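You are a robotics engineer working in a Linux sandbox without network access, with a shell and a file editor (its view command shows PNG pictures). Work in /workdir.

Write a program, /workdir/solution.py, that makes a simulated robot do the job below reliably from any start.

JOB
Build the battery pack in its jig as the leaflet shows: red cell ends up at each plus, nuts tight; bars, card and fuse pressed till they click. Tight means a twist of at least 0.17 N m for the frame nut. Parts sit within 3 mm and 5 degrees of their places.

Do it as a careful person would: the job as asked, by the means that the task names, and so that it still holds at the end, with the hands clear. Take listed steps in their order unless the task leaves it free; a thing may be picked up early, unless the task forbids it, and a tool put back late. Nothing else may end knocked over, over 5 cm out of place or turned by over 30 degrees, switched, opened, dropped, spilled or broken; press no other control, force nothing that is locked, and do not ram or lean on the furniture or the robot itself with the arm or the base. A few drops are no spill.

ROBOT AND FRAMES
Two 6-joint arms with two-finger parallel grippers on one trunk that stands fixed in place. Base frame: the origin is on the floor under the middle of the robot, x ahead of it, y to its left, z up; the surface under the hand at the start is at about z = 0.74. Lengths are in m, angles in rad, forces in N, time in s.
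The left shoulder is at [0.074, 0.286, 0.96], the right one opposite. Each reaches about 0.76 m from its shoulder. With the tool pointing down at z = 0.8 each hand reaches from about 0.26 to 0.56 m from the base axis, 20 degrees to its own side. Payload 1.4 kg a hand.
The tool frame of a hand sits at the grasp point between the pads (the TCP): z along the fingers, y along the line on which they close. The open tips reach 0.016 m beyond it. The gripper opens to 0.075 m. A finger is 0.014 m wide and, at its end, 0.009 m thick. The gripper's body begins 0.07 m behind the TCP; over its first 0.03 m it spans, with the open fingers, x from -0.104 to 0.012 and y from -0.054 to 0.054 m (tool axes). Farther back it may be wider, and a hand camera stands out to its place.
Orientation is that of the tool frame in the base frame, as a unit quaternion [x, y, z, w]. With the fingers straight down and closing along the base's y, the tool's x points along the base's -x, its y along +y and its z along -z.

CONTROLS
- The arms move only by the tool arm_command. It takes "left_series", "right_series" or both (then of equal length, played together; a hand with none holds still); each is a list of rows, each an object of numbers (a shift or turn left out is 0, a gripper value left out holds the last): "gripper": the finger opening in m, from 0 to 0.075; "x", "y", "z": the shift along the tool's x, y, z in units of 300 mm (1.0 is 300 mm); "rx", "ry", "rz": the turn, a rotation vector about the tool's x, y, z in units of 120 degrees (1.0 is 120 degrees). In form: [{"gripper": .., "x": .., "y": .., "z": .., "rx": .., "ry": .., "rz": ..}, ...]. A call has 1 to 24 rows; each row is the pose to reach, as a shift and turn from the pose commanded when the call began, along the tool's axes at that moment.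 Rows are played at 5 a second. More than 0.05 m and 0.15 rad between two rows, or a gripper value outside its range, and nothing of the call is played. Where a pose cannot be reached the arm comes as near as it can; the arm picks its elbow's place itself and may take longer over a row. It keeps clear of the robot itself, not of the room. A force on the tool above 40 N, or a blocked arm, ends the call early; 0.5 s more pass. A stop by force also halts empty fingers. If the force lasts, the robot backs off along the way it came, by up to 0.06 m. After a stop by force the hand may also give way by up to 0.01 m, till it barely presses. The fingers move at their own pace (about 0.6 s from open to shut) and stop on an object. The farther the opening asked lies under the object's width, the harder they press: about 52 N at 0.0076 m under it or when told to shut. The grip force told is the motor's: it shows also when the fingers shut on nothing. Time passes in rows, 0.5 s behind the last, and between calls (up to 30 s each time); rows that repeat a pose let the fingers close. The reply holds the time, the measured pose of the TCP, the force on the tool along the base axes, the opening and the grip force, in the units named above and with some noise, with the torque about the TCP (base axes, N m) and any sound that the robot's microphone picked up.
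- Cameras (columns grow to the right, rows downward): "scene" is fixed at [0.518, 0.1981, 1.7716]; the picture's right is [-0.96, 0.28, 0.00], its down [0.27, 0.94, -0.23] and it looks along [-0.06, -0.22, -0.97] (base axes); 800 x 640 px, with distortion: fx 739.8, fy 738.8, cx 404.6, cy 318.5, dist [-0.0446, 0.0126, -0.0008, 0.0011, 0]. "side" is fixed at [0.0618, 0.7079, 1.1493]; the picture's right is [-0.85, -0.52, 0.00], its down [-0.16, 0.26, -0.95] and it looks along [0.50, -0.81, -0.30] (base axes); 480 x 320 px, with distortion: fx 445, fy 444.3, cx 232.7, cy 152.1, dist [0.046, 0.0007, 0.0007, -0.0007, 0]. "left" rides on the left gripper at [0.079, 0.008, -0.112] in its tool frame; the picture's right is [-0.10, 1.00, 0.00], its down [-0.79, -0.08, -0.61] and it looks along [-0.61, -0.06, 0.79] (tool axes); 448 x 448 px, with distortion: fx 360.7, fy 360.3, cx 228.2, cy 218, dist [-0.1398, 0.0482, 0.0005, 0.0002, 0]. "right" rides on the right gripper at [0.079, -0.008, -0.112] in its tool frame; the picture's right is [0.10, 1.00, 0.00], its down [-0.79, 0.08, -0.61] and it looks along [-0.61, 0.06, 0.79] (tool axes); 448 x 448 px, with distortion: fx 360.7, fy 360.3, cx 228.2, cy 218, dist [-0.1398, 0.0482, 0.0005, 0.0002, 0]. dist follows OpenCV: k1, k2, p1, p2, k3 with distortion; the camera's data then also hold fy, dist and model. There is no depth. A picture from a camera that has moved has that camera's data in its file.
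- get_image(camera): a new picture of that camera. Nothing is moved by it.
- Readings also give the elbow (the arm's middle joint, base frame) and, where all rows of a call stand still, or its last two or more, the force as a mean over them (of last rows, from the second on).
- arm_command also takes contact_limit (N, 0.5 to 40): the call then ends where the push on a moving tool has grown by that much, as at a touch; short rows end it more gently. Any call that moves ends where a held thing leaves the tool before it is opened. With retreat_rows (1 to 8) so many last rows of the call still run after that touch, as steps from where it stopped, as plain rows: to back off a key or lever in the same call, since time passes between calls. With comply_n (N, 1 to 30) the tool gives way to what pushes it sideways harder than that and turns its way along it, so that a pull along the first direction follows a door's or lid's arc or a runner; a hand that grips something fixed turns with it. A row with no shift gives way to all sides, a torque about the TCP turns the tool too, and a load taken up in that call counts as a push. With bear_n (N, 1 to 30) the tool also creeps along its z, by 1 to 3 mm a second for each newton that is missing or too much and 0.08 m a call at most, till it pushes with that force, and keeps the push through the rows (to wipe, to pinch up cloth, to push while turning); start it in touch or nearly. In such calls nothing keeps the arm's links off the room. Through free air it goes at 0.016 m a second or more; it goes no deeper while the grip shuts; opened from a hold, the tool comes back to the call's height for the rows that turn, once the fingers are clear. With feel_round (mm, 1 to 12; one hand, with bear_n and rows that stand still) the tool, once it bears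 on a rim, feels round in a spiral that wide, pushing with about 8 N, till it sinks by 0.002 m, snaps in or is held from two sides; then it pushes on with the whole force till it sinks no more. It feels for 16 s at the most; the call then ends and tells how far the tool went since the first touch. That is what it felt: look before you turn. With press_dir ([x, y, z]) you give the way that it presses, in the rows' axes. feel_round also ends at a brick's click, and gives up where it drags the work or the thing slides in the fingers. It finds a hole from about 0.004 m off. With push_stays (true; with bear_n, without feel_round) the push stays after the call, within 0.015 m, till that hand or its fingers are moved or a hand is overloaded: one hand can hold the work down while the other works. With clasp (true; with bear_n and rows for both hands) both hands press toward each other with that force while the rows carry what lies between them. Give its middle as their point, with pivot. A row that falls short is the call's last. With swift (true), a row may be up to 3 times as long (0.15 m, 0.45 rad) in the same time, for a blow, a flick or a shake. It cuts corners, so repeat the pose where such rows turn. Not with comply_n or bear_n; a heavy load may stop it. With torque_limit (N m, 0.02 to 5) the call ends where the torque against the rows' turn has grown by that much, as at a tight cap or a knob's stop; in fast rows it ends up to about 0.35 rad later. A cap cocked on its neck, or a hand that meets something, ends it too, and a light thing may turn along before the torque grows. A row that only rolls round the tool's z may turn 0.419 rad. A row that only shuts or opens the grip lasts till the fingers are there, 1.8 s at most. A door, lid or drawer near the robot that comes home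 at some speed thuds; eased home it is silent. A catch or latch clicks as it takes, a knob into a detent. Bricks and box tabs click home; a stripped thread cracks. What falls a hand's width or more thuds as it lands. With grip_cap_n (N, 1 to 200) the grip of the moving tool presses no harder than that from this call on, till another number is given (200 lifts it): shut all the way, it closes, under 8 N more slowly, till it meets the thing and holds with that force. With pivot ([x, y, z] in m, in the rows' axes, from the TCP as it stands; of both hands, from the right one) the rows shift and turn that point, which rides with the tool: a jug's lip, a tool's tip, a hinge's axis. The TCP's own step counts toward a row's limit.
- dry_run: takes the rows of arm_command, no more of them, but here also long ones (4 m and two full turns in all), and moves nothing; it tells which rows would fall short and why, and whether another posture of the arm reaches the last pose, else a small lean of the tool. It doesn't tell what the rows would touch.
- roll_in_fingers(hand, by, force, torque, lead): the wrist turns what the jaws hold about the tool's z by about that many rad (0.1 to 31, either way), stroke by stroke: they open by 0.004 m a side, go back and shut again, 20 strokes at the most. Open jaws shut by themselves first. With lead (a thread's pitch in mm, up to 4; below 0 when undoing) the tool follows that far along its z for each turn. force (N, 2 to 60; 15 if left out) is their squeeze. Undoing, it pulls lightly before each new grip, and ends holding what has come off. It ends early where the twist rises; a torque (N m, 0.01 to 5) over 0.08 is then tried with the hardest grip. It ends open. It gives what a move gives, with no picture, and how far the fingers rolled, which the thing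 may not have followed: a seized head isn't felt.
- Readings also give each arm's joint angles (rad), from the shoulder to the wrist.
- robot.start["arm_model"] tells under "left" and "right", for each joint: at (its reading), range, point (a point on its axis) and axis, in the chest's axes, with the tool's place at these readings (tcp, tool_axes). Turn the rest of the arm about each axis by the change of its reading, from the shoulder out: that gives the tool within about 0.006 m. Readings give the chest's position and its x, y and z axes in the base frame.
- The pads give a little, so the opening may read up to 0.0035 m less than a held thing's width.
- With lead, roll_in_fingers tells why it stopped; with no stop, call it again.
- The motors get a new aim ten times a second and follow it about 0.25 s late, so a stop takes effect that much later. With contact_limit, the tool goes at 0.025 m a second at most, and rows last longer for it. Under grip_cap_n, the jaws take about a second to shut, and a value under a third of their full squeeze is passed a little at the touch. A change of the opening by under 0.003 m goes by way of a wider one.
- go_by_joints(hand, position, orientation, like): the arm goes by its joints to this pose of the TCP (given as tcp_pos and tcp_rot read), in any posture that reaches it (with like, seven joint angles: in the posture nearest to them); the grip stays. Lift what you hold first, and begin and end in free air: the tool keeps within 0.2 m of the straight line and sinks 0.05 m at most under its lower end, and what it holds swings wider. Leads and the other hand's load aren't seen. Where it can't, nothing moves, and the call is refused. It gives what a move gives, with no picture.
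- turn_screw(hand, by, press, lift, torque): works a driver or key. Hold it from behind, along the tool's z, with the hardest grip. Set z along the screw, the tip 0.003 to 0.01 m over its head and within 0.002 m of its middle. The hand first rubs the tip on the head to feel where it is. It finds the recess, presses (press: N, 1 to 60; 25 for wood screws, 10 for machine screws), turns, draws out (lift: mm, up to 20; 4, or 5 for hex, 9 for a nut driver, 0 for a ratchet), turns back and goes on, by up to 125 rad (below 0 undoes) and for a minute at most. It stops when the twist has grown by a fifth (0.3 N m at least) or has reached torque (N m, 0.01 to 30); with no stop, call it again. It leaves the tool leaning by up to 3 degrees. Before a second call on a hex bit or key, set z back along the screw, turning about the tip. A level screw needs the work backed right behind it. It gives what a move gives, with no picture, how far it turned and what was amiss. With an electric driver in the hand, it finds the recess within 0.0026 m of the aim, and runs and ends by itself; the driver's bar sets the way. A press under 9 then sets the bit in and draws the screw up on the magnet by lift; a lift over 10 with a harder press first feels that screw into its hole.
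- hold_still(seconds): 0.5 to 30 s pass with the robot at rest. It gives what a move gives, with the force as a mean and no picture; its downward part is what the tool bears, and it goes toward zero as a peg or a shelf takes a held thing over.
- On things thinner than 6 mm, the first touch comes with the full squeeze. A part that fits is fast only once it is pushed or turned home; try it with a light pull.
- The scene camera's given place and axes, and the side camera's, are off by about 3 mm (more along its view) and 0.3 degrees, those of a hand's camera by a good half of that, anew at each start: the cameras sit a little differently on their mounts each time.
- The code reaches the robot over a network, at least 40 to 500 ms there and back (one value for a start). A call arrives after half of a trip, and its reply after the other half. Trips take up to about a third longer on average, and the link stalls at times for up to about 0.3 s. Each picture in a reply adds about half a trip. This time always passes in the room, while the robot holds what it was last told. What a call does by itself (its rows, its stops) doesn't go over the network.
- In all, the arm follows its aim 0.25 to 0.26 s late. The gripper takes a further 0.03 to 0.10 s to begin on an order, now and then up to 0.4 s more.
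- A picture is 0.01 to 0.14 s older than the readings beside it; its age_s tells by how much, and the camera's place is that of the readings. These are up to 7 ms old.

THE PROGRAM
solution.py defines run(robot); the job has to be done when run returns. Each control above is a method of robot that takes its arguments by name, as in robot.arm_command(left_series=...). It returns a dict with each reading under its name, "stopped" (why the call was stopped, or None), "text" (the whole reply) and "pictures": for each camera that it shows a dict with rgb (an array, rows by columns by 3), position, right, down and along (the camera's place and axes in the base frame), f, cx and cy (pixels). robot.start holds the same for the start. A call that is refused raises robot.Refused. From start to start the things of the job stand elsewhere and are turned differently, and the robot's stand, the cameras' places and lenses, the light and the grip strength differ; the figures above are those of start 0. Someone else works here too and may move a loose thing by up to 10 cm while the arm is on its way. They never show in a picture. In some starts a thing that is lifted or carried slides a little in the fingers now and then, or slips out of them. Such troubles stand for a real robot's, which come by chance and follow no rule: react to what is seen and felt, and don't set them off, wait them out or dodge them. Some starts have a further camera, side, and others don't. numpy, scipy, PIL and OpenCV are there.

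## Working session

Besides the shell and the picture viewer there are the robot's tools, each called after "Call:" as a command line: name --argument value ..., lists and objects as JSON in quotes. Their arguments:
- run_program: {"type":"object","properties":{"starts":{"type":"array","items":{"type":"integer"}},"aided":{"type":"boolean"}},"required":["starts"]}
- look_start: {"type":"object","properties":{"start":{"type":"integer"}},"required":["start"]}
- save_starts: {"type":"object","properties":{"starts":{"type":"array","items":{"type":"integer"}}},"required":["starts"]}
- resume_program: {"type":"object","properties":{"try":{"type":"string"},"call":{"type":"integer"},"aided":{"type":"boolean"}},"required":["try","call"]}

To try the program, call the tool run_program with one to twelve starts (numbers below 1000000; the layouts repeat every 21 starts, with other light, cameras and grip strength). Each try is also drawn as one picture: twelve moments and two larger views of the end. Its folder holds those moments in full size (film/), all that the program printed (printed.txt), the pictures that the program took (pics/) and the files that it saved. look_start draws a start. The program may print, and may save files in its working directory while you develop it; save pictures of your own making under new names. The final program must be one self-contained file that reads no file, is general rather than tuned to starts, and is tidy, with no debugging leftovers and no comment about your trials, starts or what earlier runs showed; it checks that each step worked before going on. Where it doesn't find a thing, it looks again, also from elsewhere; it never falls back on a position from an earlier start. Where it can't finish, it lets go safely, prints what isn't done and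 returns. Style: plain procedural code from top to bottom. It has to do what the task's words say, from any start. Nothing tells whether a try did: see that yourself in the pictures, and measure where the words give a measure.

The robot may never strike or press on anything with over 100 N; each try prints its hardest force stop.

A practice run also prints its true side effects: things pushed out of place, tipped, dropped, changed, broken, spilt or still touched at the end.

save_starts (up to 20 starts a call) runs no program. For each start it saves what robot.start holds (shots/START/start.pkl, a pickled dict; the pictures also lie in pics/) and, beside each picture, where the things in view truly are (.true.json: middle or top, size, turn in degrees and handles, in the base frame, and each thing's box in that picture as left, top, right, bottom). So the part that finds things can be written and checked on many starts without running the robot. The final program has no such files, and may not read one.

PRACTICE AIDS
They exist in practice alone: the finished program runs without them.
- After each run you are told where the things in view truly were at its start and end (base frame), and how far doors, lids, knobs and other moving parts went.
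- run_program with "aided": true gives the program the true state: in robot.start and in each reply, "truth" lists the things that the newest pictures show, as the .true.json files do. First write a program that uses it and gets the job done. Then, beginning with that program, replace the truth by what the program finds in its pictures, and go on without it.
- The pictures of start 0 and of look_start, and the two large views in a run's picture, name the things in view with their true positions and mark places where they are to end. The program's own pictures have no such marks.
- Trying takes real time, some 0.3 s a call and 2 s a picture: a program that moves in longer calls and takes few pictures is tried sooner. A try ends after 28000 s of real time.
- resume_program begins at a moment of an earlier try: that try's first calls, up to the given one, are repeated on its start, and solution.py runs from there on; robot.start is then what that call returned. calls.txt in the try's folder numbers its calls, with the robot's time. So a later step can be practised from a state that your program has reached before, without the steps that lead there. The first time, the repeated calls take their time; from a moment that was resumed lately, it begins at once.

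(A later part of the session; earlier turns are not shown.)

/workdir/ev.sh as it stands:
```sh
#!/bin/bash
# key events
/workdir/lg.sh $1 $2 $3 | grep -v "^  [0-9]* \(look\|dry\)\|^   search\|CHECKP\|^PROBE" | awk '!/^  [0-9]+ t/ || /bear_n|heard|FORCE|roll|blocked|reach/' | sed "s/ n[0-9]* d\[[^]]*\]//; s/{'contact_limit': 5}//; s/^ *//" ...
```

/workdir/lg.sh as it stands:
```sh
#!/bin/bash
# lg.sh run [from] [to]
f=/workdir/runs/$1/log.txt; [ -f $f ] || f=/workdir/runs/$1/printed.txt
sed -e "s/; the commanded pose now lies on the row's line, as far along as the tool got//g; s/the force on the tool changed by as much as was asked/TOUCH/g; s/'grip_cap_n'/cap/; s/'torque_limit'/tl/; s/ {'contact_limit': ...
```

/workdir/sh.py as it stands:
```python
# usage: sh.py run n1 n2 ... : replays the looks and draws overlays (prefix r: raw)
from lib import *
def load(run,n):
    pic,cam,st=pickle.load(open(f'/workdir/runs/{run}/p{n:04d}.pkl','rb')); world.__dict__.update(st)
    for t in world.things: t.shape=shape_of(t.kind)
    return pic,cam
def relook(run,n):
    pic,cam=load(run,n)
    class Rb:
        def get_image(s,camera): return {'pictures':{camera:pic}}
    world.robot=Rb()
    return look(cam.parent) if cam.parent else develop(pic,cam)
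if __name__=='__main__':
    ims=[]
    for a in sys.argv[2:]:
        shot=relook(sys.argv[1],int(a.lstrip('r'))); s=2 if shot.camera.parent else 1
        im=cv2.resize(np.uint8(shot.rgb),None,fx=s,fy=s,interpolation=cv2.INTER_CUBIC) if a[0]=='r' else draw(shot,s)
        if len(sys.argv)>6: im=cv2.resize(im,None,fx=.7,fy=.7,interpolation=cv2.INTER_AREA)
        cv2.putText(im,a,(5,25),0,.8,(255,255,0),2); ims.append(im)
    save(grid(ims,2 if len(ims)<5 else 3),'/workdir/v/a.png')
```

View /workdir/v/a.png

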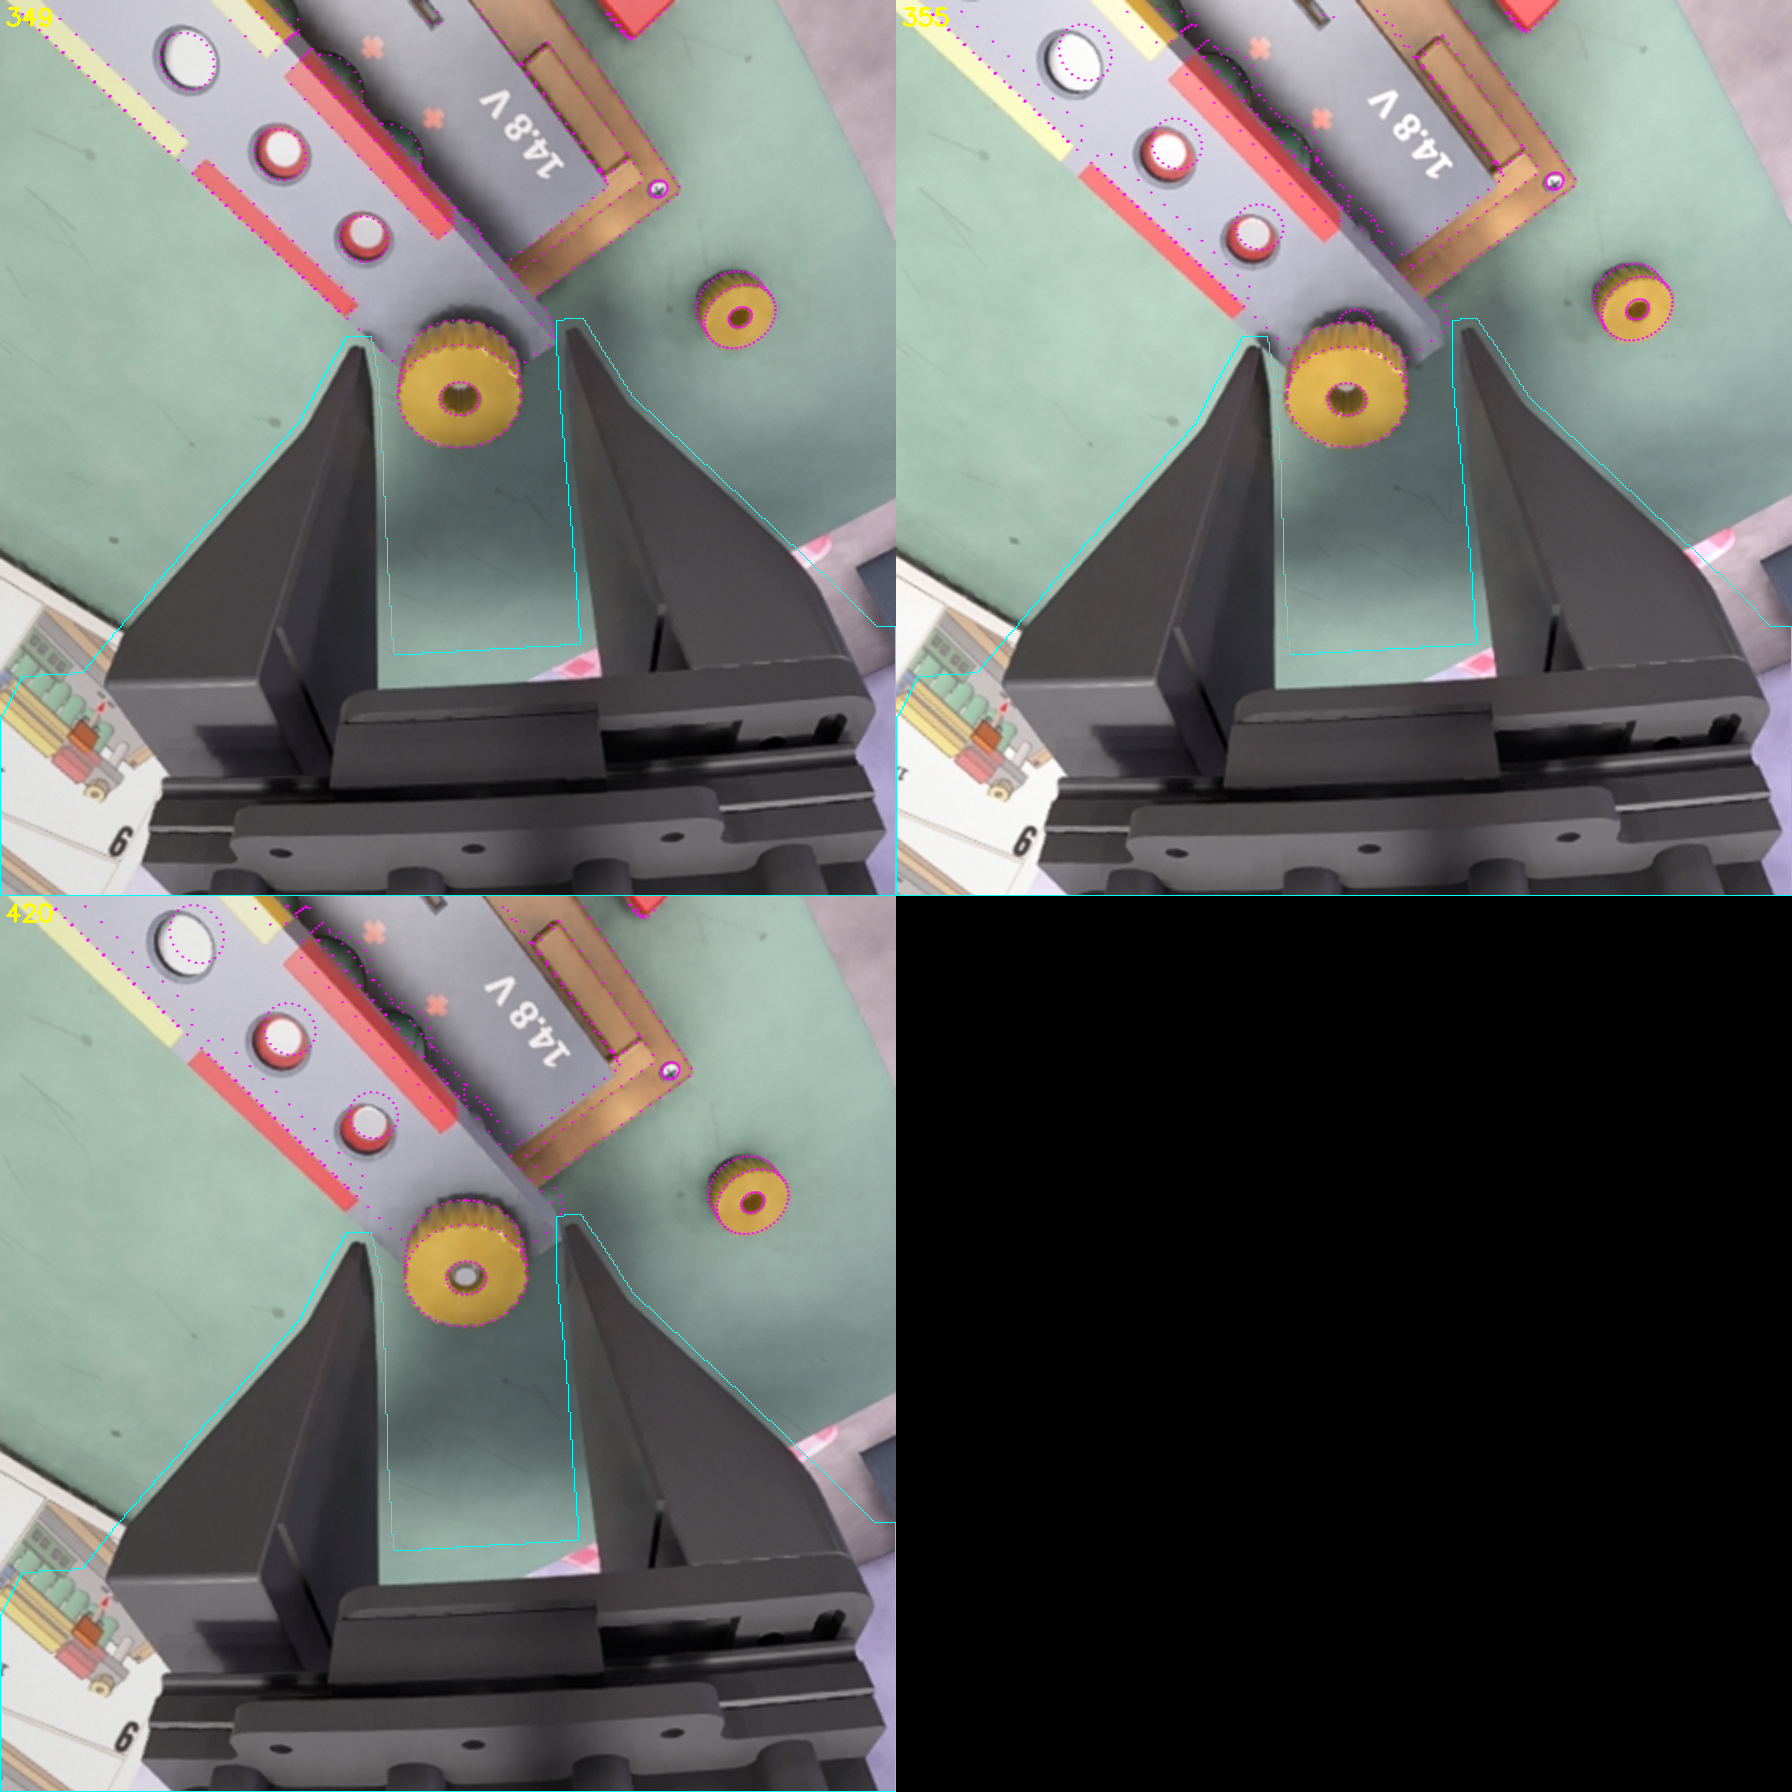

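```bash
cd /workdir; W=200 ./ev.sh 024_start106 755 815; echo; W=200 ./lg.sh 024_start122 600 640; cat runs/024_start122/printed.txt | tail -20
```

```text
AIM [0.0 0]
lower blue bar [0.3 0.5 7.1] -> [0.8 -0.5 3.7][0.4 -0.4 0]
lower blue bar [0.8 -0.5 3.7] -> [1.9 -0.7 3.8][0.4 -0.7 -0.1]
766 t1315 r got[0.6 -0.5 -3.5] F[-1.2 0.6 1.8] gap14.8 {'bear_n': 8, 'feel_round': 4} SANK  [0.0007, 0, -0.0007] heard: snap SANK
bear_down blue bar [1.9 -0.7 3.8] -> [1.8 -1.1 -0.1][-0.2 -0.2 -0.1]
in? True blue bar out 0.2 [0.2 -0.2 0.2][0.0 -0.3 0]
in? True blue bar out 0.1 [0.3 0.4 -0.1][0.5 0.3 -0.8]
SEAT blue 35 real 2361
PICK yellow bar right at[339.4 -320.4 740.2] cost 0.5 legs 1 pitch 15/15 pad[0 0 15.0]
AIM [0.0 0]
lower yellow bar [0.3 0.2 6.1] -> [0.2 0.4 2.8][0.3 -0.2 0]
lower yellow bar [0.2 0.4 2.8] -> [1.2 -0.4 0.4][0.1 -0.2 -0.2]
in? True yellow bar out 1.0 [0.1 -0.5 0.9][0.1 -0.3 -0.1]
793 t1354 r got[1.8 -0.9 -1.6] F[-1.0 -0.6 2.3] gap14.7 {'bear_n': 20, 'feel_round': 3} SANK  [0.0002, -0.0005, -0.0009] heard: snap SANK
bear_down yellow bar [0.1 -0.5 0.9] -> [1.8 -1.5 -0.4][0.2 0 -0.3]
in? True yellow bar out 0.8 [0.2 -1.5 0.8][0 0.3 -0.4]
SEAT yell 38 real 2414
PICK red bar left at[310.0 94.5 740.1] cost 12.8 legs 2 pitch 30/30 pad[0.0 0 15.0]
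802 t1371 l got[-0.6 0.2 -0.4] F[0.1 0.3 1.6] gap53.8   left hand out of reach, approached as far as the arm can: row 1 (row 1: the arm would meet the robot's body; short by 0.0
803 t1372 l got[0.0 0 0] F[-0.1 1.4 1.3] gap53.8   left hand out of reach, approached as far as the arm can: row 1 (row 1: the arm would meet the robot's body; short by 0.007 m 
804 t1372 l got[0.0 0 -0.1] F[-0.2 1.2 1.0] gap53.8   left hand out of reach, approached as far as the arm can: row 1 (row 1: the arm would meet the robot's body; short by 0.007
805 t1373 l got[-0.1 0.1 0] F[0.3 -0.1 0.6] gap53.8   left hand out of reach, approached as far as the arm can: row 1 (row 1: the arm would meet the robot's body; short by 0.007
807 t1374 l got[-0.6 0.1 -0.2] F[-0.2 0.6 1.5] gap53.8   left hand out of reach, approached as far as the arm can: row 1 (row 1: the arm would meet the robot's body; short by 0
808 t1375 l got[0.0 0 -0.1] F[-0.3 0.4 0.6] gap53.8   left hand out of reach, approached as far as the arm can: row 1 (row 1: the arm would meet the robot's body; short by 0.00
809 t1376 l got[0.0 0.1 0] F[-0.3 0.3 1.2] gap53.8   left hand out of reach, approached as far as the arm can: row 1 (row 1: the arm would meet the robot's body; short by 0.008
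810 t1377 l got[-0.1 0 0] F[0.2 0.3 0.5] gap53.8   left hand out of reach, approached as far as the arm can: row 1 (row 1: the arm would meet the robot's body; short by 0.009 m
LOSE red bar [308.9 94.6 740.0]
the fingers missed the red bar
CLEAR HANDS
hold 54, plus 55, plus 47, plus 31, plus 31, minu 36, minu 48, minu 33, minu 31, fram 42, nut 482, nut 235, blue 35, yell 38 real 2454

  600 t1106 l n19 d[97.9 -416.8 -175.2] got[97.8 -417.1 -173.4] F[-1.0 -0.1 1.7] gap22.3  
  601 look l hand [0.8 0 -0.8 0 0.1 0.2] 
  602 t1108 l n4 d[1.0 -1.1 -22.3] got[0.9 -0.2 -23.4] F[-0.7 0.7 1.5] gap22.3  
  603 look l hand [0.0 -0.6 -0.6 0 0 0.1] 
  604 t1110 l n3 d[0.4 -0.9 -19.6] got[0.8 -1.6 -19.3] F[0.7 0.2 1.5] gap22.3  
  605 t1111 l n2 d[-0.6 0.7 -0.1] got[0.0 0 0] F[-0.2 -0.6 0.7] gap22.3  
  606 t1112 l n2 d[-0.6 0.7 -0.1] got[-1.4 1.6 -1.0] F[-0.3 -1.4 -0.5] gap22.3  
  607 t1113 l n2 d[0.8 -0.9 0.9] got[0.4 -0.2 0.3] F[-0.4 0.5 -0.4] gap22.3  
  608 t1115 l n3 d[0 0 0] got[-0.1 0.3 0] F[1.0 -1.5 0.5] gap14.5  
  609 t1116 l n4 d[0.1 0.5 40.0] got[0.7 -0.5 39.1] F[-0.3 -0.3 -1.8] gap14.5  
  610 t1120 l n10 d[80.7 -104.6 68.3] got[80.5 -103.8 71.2] F[0.4 -0.6 0] gap14.5  
    AIM [0.0 0]
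  611 look l hand [1.5 0 -0.6 -0.2 0.3 0] blue bar 0.82/0.76[0 0 0.2 -0.3 0 0]
  612 t1122 l n3 d[-0.3 -2.2 -17.8] got[0.1 -3.1 -18.2] F[-0.4 0.6 0.3] gap14.5  
  613 look l hand [0.6 -0.3 -0.4 -0.1 0.2 0.1] blue bar 0.77/0.76[0.0 -0.1 0.1 -0.3 0 0] nut 0.97/0.86[-0.2 -0.6 0.1 0 0 0]
  614 t1123 l n2 d[0.0 0.3 -2.1] got[1.0 0.2 -2.2] F[-0.3 0.3 0.6] gap14.5  
  615 t1124 l n2 d[-1.1 0.3 -0.2] got[-1.8 0.3 -1.9] F[1.4 -0.4 -0.5] gap14.5  
  616 t1126 l n2 d[0.7 0 1.7] got[0.7 0.3 0.4] F[3.6 -1.8 -1.4] gap14.5  
  617 t1126 l n2 d[0.0 0 1.3] got[0.4 -0.3 1.1] F[2.6 -2.3 -0.8] gap14.5  
  618 t1128 l n2 d[-0.3 0.1 0.2] got[-0.5 -0.7 1.3] F[1.8 -1.4 -1.1] gap14.5  
  619 t1129 l n6 d[0 -0.1 -7.1] got[0.2 0.1 -5.2] F[-0.7 1.8 -0.1] gap14.5 
      lower blue bar [-0.2 -1.0 7.4] -> [0.0 -0.9 2.2][-0.4 -0.3 -0.4]
  620 t1130 l n2 d[0 0 -2.6] got[0.1 -0.3 -1.4] F[0.6 0.8 2.7] gap14.5 
      lower blue bar [0.0 -0.9 2.2] -> [0.2 -1.3 0.8][-0.4 -0.5 -0.4]
  621 look l hand [0.1 -0.4 -0.4 0 0 0.1] blue bar 0.75/0.75[0 -0.1 0.2 0 0 0]
      in? True blue bar out 1.5 [-0.1 -0.9 1.3][-0.4 -0.5 -0.5]
  622 t1134 l n10 d[0 0 0] got[0.7 -0.3 -1.2] F[-2.4 2.7 1.4] gap14.5 {'bear_n': 20, 'feel_round': 3} SANK  [0.0003, 0.0003, -0.0008] heard: snap SANK
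      bear_down blue bar [-0.1 -0.9 1.3] -> [0.2 -1.8 0.1][-0.8 -0.4 -0.3]
  623 t1135 l n3 d[0 0 0] got[0.4 0.1 -1.8] F[-2.4 1.7 0.6] gap21.8  
  624 t1136 l n3 d[0.0 0.3 24.8] got[-1.0 0.8 22.4] F[-1.1 1.1 -0.9] gap21.8  
  625 look l hand [1.1 -0.4 -0.1 -0.1 0.2 0] blue bar 0.76/0.82[-0.1 -0.8 0.1 -0.8 -0.5 0.1]
      in? True blue bar out 0.3 [0.3 -0.9 0.2][0.0 0.2 -0.2]
SEAT blue 43 real 1951
DRAG yellow bar right [585.0 -222.0 742.2] shift [21.3 127.9 0] z [ 0.49  0.09 -0.87] x [-0.85 -0.15 -0.5 ]
  627 t1147 l n22 d[-174.7 523.1 110.0] got[-173.6 522.8 110.3] F[1.7 2.1 1.8] gap21.8  
  628 t1151 r n16 d[388.4 300.6 -167.9] got[387.6 300.2 -167.7] F[-4.3 -0.5 0.5] gap0.1  
  629 look r hand [0.6 0.8 -0.5 0 0 0.1] yellow bar 0.93/0.77[0.1 0.5 0 0 0 -1.0]
  630 t1153 r n4 d[1.4 -0.6 -20.2] got[1.5 0.8 -20.6] F[-4.2 -0.8 0] gap0.1  
  631 look r hand [0.2 0 -0.1 0 0 0.2] 
  632 t1155 r n3 d[0.2 -1.1 -16.7] got[0.4 -1.9 -15.6] F[-1.0 0.7 0.5] gap0.1  
  633 t1157 r n7 d[-0.1 0 -8.1] got[4.2 0.5 -3.2] F[2.5 0.2 1.5] gap0.1 TOUCH TOUCH
  634 t1162 r n24 d[22.0 129.1 2.2] got[20.6 111.5 -16.1] F[-5.5 -4.0 5.1] gap0.1 {'bear_n': 6} 
  635 t1164 r n3 d[-10.3 -11.1 -1.1] got[-0.5 0.1 0.5] F[4.5 0.1 4.9] gap0.1  
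  636 t1165 r n4 d[18.5 2.3 13.2] got[7.3 4.3 3.5] F[1.6 -0.5 -0.9] gap0.1  
  637 t1166 r n3 d[0.1 -0.3 24.8] got[1.7 -0.1 23.8] F[0.7 -0.4 -1.3] gap0.1  
  638 look r hand [1.0 -1.6 1.3 0 0.1 0.2] yellow bar!! 0.18/0.09
hold 58, plus 40, plus 36, plus 41, plus 35, minu 83, minu 70, minu 33, minu 63, fram 44, nut 247, nut 273, blue 43 real 1990
    ~~~~^^^^^^^^^^^
  File "solution.py", line 1936, in drag
    search_all(shot, [thing], None, [1.05])
    ~~~~~~~~~~^^^^^^^^^^^^^^^^^^^^^^^^^^^^^
  File "solution.py", line 1606, in search_all
    search(shot, thing, RESTS[thing.kind][:ways], least)
    ~~~~~~^^^^^^^^^^^^^^^^^^^^^^^^^^^^^^^^^^^^^^^^^^^^^^
  File "solution.py", line 2097, in search
    _search(shot,thing,turns,least)
    ~~~~~~~^^^^^^^^^^^^^^^^^^^^^^^^
  File "solution.py", line 986, in search
    for parent, local, doubt, head_start in guesses(shot, thing, turns):
                                            ~~~~~~~^^^^^^^^^^^^^^^^^^^^
  File "solution.py", line 965, in guesses
    for place, level in likely_places(shot, thing, resting(thing.shape, turn), 6):
                        ~~~~~~~~~~~~~^^^^^^^^^^^^^^^^^^^^^^^^^^^^^^^^^^^^^^^^^^^^
  File "solution.py", line 915, in likely_places
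    main = np.bincount(colours).argmax()
ValueError: attempt to get argmax of an empty sequence
hold 58, plus 40, plus 36, plus 41, plus 35, minu 83, minu 70, minu 33, minu 63, fram 44, nut 247, nut 273, blue 43 real 1990
```

```bash
cd /workdir; W=200 ./lg.sh 024_start112 685 700 | uniq -c | head -40; grep -n "FORCE\|passed its limit" runs/024_start112/log.txt | cut -c1-250 | head -3;  grep -n "FORCE\|passed its limit" runs/024_start109/log.txt | cut -c1-250 | head -3
```

```text
961:  765 t1510 arm_ r n24 d[1.2 -107.0 -0.1] got[-0.7 -65.6 0.4] F[0.4 0.6 0.7] gap0.0 {'bear_n': 6, 'press_dir': [0.00013298325738641116, 0.0012948242328135247, 0.9999991528724681]} stopped in row 19 (right hand): the force on the tool passed its l
284:  233 t383 arm_ r n4 d[-0.2 -0.5 40.3] got[-31.0 -16.8 -18.4] F[-2.2 -1.2 -3.4] gap44.7  stopped in row 4 (right hand): the force on the tool passed its limit at 40 N (the readings are from after the stop); the commanded pose is now the measured 
```

```bash
cd /workdir; W=200 ./lg.sh 024_start112 735 790 | uniq -c | cut -c5-; echo; W=220 ./lg.sh 024_start109 222 245;  W=300 ./lg.sh 024_start106 797 802
```

```text
  1   735 look r hand [0 1.2 -0.4 -0.2 0 -0.1] 
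  1   736 t1457 r n3 d[1.8 -0.1 -18.3] got[1.4 -0.7 -19.8] F[-1.0 -0.6 0.5] gap73.7  
  1   737 t1458 r n2 d[0.2 0.6 1.2] got[1.3 0.5 0.9] F[-1.5 -0.1 0.5] gap73.7  
  1   738 t1459 r n2 d[-1.1 0.1 0.3] got[0.0 -0.4 0.3] F[1.8 -0.1 -1.5] gap73.7  
  1   739 t1460 r n2 d[-1.0 0.5 0] got[-2.5 0.3 -1.2] F[2.0 -0.2 -1.5] gap73.7  
  1   740 t1462 r n3 d[0.0 0 0] got[0.0 0.4 0.2] F[-1.2 0.6 0.4] gap58.6  
  1   741 t1464 r n4 d[0.0 0.3 40.0] got[-0.5 1.4 39.1] F[0.1 0.3 -2.1] gap58.6  
  1   742 t1469 r n18 d[-150.5 244.3 4.6] got[-150.5 244.9 6.5] F[1.2 -0.2 1.3] gap58.6  
  1     AIM [-0.7 0]
  1   743 look r hand [1.0 -1.3 0.5 0.2 0.1 0.2] holder 0.75/0.73[1.0 -0.2 0.2 0 0 -0.1] card 0.71/0.88[-1.1 0 -0.1 0 1.4 0] minus cell 0.81/0.79[-0.5 0 0 0 0 0]
  1   744 t1472 r n3 d[1.0 0.5 -16.2] got[3.2 -0.6 -17.1] F[0.4 0.2 1.5] gap58.6  
  1   745 t1473 r n2 d[-2.3 0.3 0.3] got[-2.1 0.5 -0.3] F[0.5 -0.7 0] gap58.6  
  1   746 look r hand [0.1 -0.7 0 -0.1 0 0] card 0.72/0.81[-0.1 0 -0.1 -0.1 0.4 0.1]
  1   747 t1476 r n2 d[0.0 0.6 -1.6] got[1.4 -0.4 -0.3] F[-0.9 -0.3 1.5] gap58.6  
  1   748 t1477 r n2 d[-1.4 0.9 -1.3] got[-1.5 1.9 -0.9] F[-0.9 -2.3 1.2] gap58.6  
  1   749 t1478 r n2 d[0.1 -1.0 -0.4] got[0.2 -0.2 0.2] F[0.3 0.4 -0.1] gap58.6  
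  1   750 t1479 r n2 d[-0.3 -0.9 -0.7] got[-1.8 -1.2 -0.9] F[0.2 -2.0 0.5] gap58.6  
  1   751 t1480 r n2 d[1.5 0.3 0.2] got[1.1 -0.8 -0.7] F[-1.6 -1.7 0.4] gap58.6  
  1   752 t1484 r n13 d[-0.1 0.1 -15.7] got[0.3 0.5 -14.6] F[-1.0 -1.4 4.2] gap58.6 TOUCH heard: snap TOUCH
  1       lower card [-1.1 -1.3 14.3] -> [-0.8 -0.6 0][-0.6 0.1 0.1]
  1   753 look r hand [-0.1 0.4 -0.8 -0.2 -0.1 -0.1] card 0.67/0.74[-0.1 0 0 0 0.5 0] minus cell 1.00/0.76[-0.6 -0.1 0.2 0 0 0]
  1       in? True card out 0.8 [-1.4 0 0.4][-0.7 0.4 0.4]
  1   754 t1486 r n2 d[2.5 3.6 2.7] got[0.3 0.1 -0.5] F[-1.3 -3.6 0.5] gap58.6  
  1   755 t1488 r n3 d[0.0 0 0] got[1.7 1.6 1.0] F[0.4 -0.4 1.0] gap65.8  
  1   756 t1489 r n3 d[0.1 -0.1 25.1] got[1.5 1.2 25.7] F[0.6 -0.2 -1.5] gap65.8  
  1   757 look r hand [1.1 -0.9 -0.3 0.1 0 0.1] card 0.74/0.90[1.5 -0.5 0 0.6 0.8 -0.2]
  1       in? True card out 0 [0.3 -0.4 0][0.0 1.2 0.1]
  1 SEAT card 50 real 2473
  1 DRAG fuse right [420.0 -128.8 742.7] shift [0.0 -108.0 0] z [ 0.  0. -1.] x [-1. -0. -0.]
  1   759 t1498 r n12 d[99.5 -60.7 -6.8] got[100.9 -63.3 -4.2] F[-2.0 -0.5 0.4] gap0.0  
  1   760 look r hand [-0.2 -0.6 -0.3 -0.1 0 0] fuse 0.87/0.84[0 -0.6 0.4 0.1 0 0]
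  1   761 t1501 r n4 d[-2.2 2.1 -24.3] got[-2.9 2.3 -23.8] F[-0.4 -0.9 1.3] gap0.0  
  1   762 look r hand [-0.8 -0.9 0.3 0 -0.2 0] 
  1   763 t1503 r n3 d[-0.1 0.5 -17.0] got[-0.2 1.2 -16.1] F[-0.6 -0.1 2.1] gap0.0  
  1   764 t1505 r n7 d[0 0 -8.0] got[-0.7 -0.5 -3.4] F[-1.7 -0.1 0.6] gap0.0 TOUCH TOUCH
  1   765 t1510 r n24 d[1.2 -107.0 -0.1] got[-0.7 -65.6 0.4] F[0.4 0.6 0.7] gap0.0 {'bear_n': 6} FORCE 40 N  FORCE 40 N
  1   766 t1511 r n3 d[0 0.1 25.0] got[0.3 -0.4 22.5] F[0.6 0.3 -1.8] gap0.0   
  1   767 look r hand [-0.2 1.1 0.3 0.1 -0.1 -0.1] fuse 0.98/0.90[0.0 4.2 0.6 3.0 0 0]
  1    search fuse 1.05 True [((1.52), '[416.9 -190.2 742.5]', (0.0)), ((1.09), '[459.1 -183.8 742.5]', (0.0))]
  1   769 dry every row is in reach
  1 PICK fuse right at[418.1 -190.3 742.5] cost 20.6 legs 2 pitch 0/0 pad[-5.2 0 22.0]
  1   770 t1517 r n3 d[1.3 2.0 11.0] got[0.4 1.3 10.6] F[0.8 -0.4 -0.3] gap35.0   
  1   771 look r hand [-0.8 -1.2 0.1 -0.1 -0.1 0.3] 
  1   772 t1520 r n3 d[-0.3 2.1 -19.7] got[-0.5 1.6 -16.0] F[-2.4 -0.9 -0.1] gap35.0   
  1   773 look r hand [-0.2 -0.3 -0.3 0 -0.1 0.1] 
  1   774 t1522 r n4 d[0.0 0.5 -24.0] got[0.1 -0.2 -18.6] F[0.4 1.3 13.0] gap34.7   
  1   775 t1523 r n2 d[0.2 0.5 -5.4] got[0.1 -1.8 -1.2] F[-0.2 1.0 21.9] gap34.7   
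  1   776 t1525 r n2 d[0.0 2.3 -4.2] got[-0.4 1.3 -0.3] F[-2.6 1.1 25.7] gap34.7   
  1   777 t1526 r n2 d[0.5 0.9 -3.9] got[-2.2 -0.8 -1.5] F[-0.6 0.9 29.2] gap35.0   
  1   778 t1527 r n3 d[0.0 0 0] got[3.7 -13.6 -0.2] F[-1.5 -7.3 28.6] gap0.0   
  1   779 t1529 r n3 d[0 0 0] got[-3.0 13.1 -0.2] F[-2.7 1.0 28.6] gap34.9   
  1 LOSE fuse [418.0 -190.3 742.5]
  1 the fingers missed the fuse
  1 CLEAR HANDS
  1   780 t1531 r n4 d[0.0 0.1 40.0] got[3.0 3.0 21.1] F[0.2 -0.3 -2.1] gap34.9   
  1   782 t1535 r n14 d[-232.9 -328.8 203.8] got[-231.4 -332.6 202.0] F[2.2 -1.9 1.3] gap34.9   
  1    search fuse 1.25 True [((1.38), '[426.9 -224.2 742.5]', (0.0)), ((1.02), '[469.1 -217.8 742.5]', (0.0))]
  1   785 dry every row is in reach
  1 PICK fuse right at[426.1 -224.1 742.5] cost 18.8 legs 2 pitch 25/25 pad[-7.4 0 22.0]
  1   786 t1546 r n13 d[235.8 296.5 -188.1] got[233.3 302.1 -187.3] F[-0.4 -0.2 1.0] gap43.1   
  1   787 look r hand [0.8 0.3 -0.1 0 0.1 -0.1] fuse 0.91/0.76[0 0.3 1.5 0.4 0 0]
  1   788 t1548 r n4 d[4.8 -5.3 -20.6] got[4.0 -5.6 -20.7] F[-2.1 -0.3 0.4] gap43.1   
  1   789 look r hand [0.1 1.1 -0.5 -0.1 0 -0.1] 
  1   790 t1550 r n4 d[1.2 -0.9 -20.4] got[2.8 -2.3 -19.4] F[-0.6 -0.5 1.9] gap43.1   

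  222 look r hand [-0.7 -0.3 0.2 0.1 0.1 -0.1] minus cell 0.66/0.94[0.0 -0.1 -0.1 -0.1 0.1 0]
  223 t366 r n2 d[0.4 -1.2 -1.8] got[-0.4 -1.9 -2.9] F[1.3 0.5 -0.1] gap16.7  
  224 t368 r n2 d[0.9 0.7 0.9] got[0.7 0.2 0.4] F[-1.0 -0.7 -0.7] gap16.7  
  225 t371 r n13 d[0 0.2 -16.2] got[0.3 0.2 -15.0] F[-0.6 -1.3 2.8] gap16.7 
      lower minus cell [-0.3 -0.4 15.2] -> [-0.2 -0.5 0.3][-0.1 0.3 0.2]
  226 look r hand [-0.4 -0.6 0.2 0.1 0 0] minus cell 0.66/0.95[-0.1 -0.1 0 0 0 0]
      in? True minus cell out 0.3 [0.6 -0.3 0.3][-0.2 0.2 0.1]
  227 t373 r n3 d[0 0 0] got[0.4 0.3 0.3] F[-0.2 1.2 0.4] gap23.7  
  228 t374 r n3 d[0.0 -0.3 25.2] got[0.1 -0.4 22.8] F[0.3 1.2 -1.6] gap23.7  
  229 look r hand [0.2 -0.5 0.8 0 0.1 0] minus cell 0.64/0.60[-0.7 -0.4 -0.6 -1.1 0.7 0] minus cell 0.56/0.84[-0.1 -0.5 0 0 0 0]
      in? True minus cell out -0.3 [0.6 -1.1 -0.3][-1.3 -0.3 0.1]
SEAT minu 30 real 747
PICK frame right at[592.8 168.6 741.2] cost 8.7 legs 1 pitch 45/45 pad[0 -100.0 11.5]
  231 t380 r n10 d[200.7 147.8 -35.2] got[204.7 154.6 -21.0] F[-5.8 -1.1 4.1] gap44.7  
  232 look r hand [1.8 0.4 2.0 -0.2 0.2 0.2] frame!! 0.10/0.23 red bar!! 0.08/0.02 nut!! 0.08/0.03
LOSE frame [592.8 168.6 741.2]
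the frame is not where it was
CLEAR HANDS
  233 t383 r n4 d[-0.2 -0.5 40.3] got[-31.0 -16.8 -18.4] F[-2.2 -1.2 -3.4] gap44.7  FORCE 40 N  FORCE 40 N
  235 t389 r n24 d[-368.8 -605.3 173.3] got[-367.3 -604.1 167.5] F[1.1 -2.5 0.5] gap44.7   
   search frame 1.25 True [((1.5), '[510.0 174.0 741.2]', (1.0)), ((1.24), '[500.0 194.0 741.2]', (1.0))]
PICK frame left at[509.4 174.1 741.2] cost 1.9 legs 1 pitch 35/35 pad[0 0 11.5]
  238 t423 l n18 d[296.1 -327.3 -185.3] got[294.8 -326.2 -185.3] F[2.4 -0.1 -0.2] gap44.6   
  239 look l hand [0.7 -0.3 -0.8 0 0.1 -0.1] frame 0.95/0.91[-0.6 1.6 0 0 0 -0.1] minus cell 0.92/0.88[-0.3 0.9 0 0 0 0]
  240 t425 l n4 d[0.9 -0.8 -20.1] got[0.5 -0.8 -19.4] F[-2.0 0.5 0.5] gap44.6   
  241 look l hand [-0.7 0.2 0.2 0 0 0.1] 
  242 t427 l n4 d[-0.2 0.7 -20.8] got[-0.4 0.3 -19.9] F[0.6 -0.1 0.4] gap44.6   
  243 t428 l n3 d[0.0 0 0] got[0.1 -0.5 0.3] F[-1.7 -0.5 0.1] gap28.9   
  244 t430 l n4 d[-0.4 0.1 40.0] got[-1.9 -0.6 35.5] F[-0.7 0.6 -1.3] gap28.9   
  245 t434 l n12 d[-124.0 -174.5 85.1] got[-124.1 -173.6 84.6] F[3.6 -1.7 0.1] gap28.9   
    AIM [0.0 0]
  798 dry left hand would fall short: row 4 (row 4: the arm would meet the other arm; short by 0.095 m and 0.1
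PICK red bar left at[310.0 94.5 740.1] cost 12.8 legs 2 pitch 30/30 pad[0.0 0 15.0]
  799 t1365 r n22 d[-182.3 -516.9 115.7] got[-179.0 -516.2 115.5] F[1.7 -1.9 1.1] gap21.4  
  800 t1369 l n16 d[95.6 -444.7 -177.4] got[94.8 -446.6 -174.2] F[0.3 0.9 0.8] gap53.8  
  801 look l hand [0.5 0.8 1.9 -0.3 0.3 -0.1] red bar 0.72/0.91[-1.0 0.2 0 0 0 0.2]
  802 t1371 l n4 d[-1.0 0.6 -21.3] got[-0.6 0.2 -0.4] F[0.1 0.3 1.6] gap53.8   left hand out of reach, approached as far as the arm can: row 1 (row 1: the arm would meet the robot's body; short by 0.007 m and 0 rad)
```

```bash
cd /workdir; ls runs/024_start112 | grep -v "^p0\|^p1" ; ls runs/024_start112/film | head -20; python sh.py 024_start112 7 767 773 782; cp v/a.png v/b.png; python sh.py 024_start109 230 232 235;  cp v/a.png v/c.png; ls runs/024_start122/p062*; python sh.py 024_start122 626 629 638
```

```text
calls.txt
film
film.png
log.txt
pics
printed.txt
solution.py
00_0s.png
01_132s.png
02_302s.png
03_540s.png
04_891s.png
05_1287s.png
06_1356s.png
07_1373s.png
08_1388s.png
09_1441s.png
10_1536s.png
11_1651s.png
runs/024_start122/p0621.pkl
runs/024_start122/p0625.pkl
runs/024_start122/p0626.pkl
runs/024_start122/p0629.pklTraceback (most recent call last):
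  File "/workdir/sh.py", line 16, in <module>
    shot=relook(sys.argv[1],int(a.lstrip('r'))); s=2 if shot.camera.parent else 1
  File "/workdir/sh.py", line 8, in relook
    pic,cam=load(run,n)
            ~~~~^^^^^^^
  File "/workdir/sh.py", line 4, in load
    pic,cam,st=pickle.load(open(f'/workdir/runs/{run}/p{n:04d}.pkl','rb')); world.__dict__.update(st)
                           ~~~~^^^^^^^^^^^^^^^^^^^^^^^^^^^^^^^^^^^^^^^^^^
FileNotFoundError: [Errno 2] No such file or directory: '/workdir/runs/024_start112/p0782.pkl'
Traceback (most recent call last):
  File "/workdir/sh.py", line 16, in <module>
    shot=relook(sys.argv[1],int(a.lstrip('r'))); s=2 if shot.camera.parent else 1
  File "/workdir/sh.py", line 8, in relook
    pic,cam=load(run,n)
            ~~~~^^^^^^^
  File "/workdir/sh.py", line 4, in load
    pic,cam,st=pickle.load(open(f'/workdir/runs/{run}/p{n:04d}.pkl','rb')); world.__dict__.update(st)
                           ~~~~^^^^^^^^^^^^^^^^^^^^^^^^^^^^^^^^^^^^^^^^^^
FileNotFoundError: [Errno 2] No such file or directory: '/workdir/runs/024_start109/p0235.pkl'
```

```bash
cd /workdir; cp v/a.png v/d.png; ls runs/024_start112/p07[5-9]* runs/024_start109/p023*; python sh.py 024_start112 758 768 773 783; cp v/a.png v/b.png; python sh.py 024_start109 230 232 234 236;  cp v/a.png v/c.png
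```

```text
runs/024_start109/p0230.pkl
runs/024_start109/p0232.pkl
runs/024_start109/p0234.pkl
runs/024_start109/p0236.pkl
runs/024_start109/p0237.pkl
runs/024_start109/p0239.pkl
runs/024_start112/p0753.pkl
runs/024_start112/p0757.pkl
runs/024_start112/p0758.pkl
runs/024_start112/p0760.pkl
runs/024_start112/p0762.pkl
runs/024_start112/p0767.pkl
runs/024_start112/p0768.pkl
runs/024_start112/p0771.pkl
runs/024_start112/p0773.pkl
runs/024_start112/p0781.pkl
runs/024_start112/p0783.pkl
runs/024_start112/p0784.pkl
runs/024_start112/p0787.pkl
runs/024_start112/p0789.pkl
runs/024_start112/p0796.pkl
```

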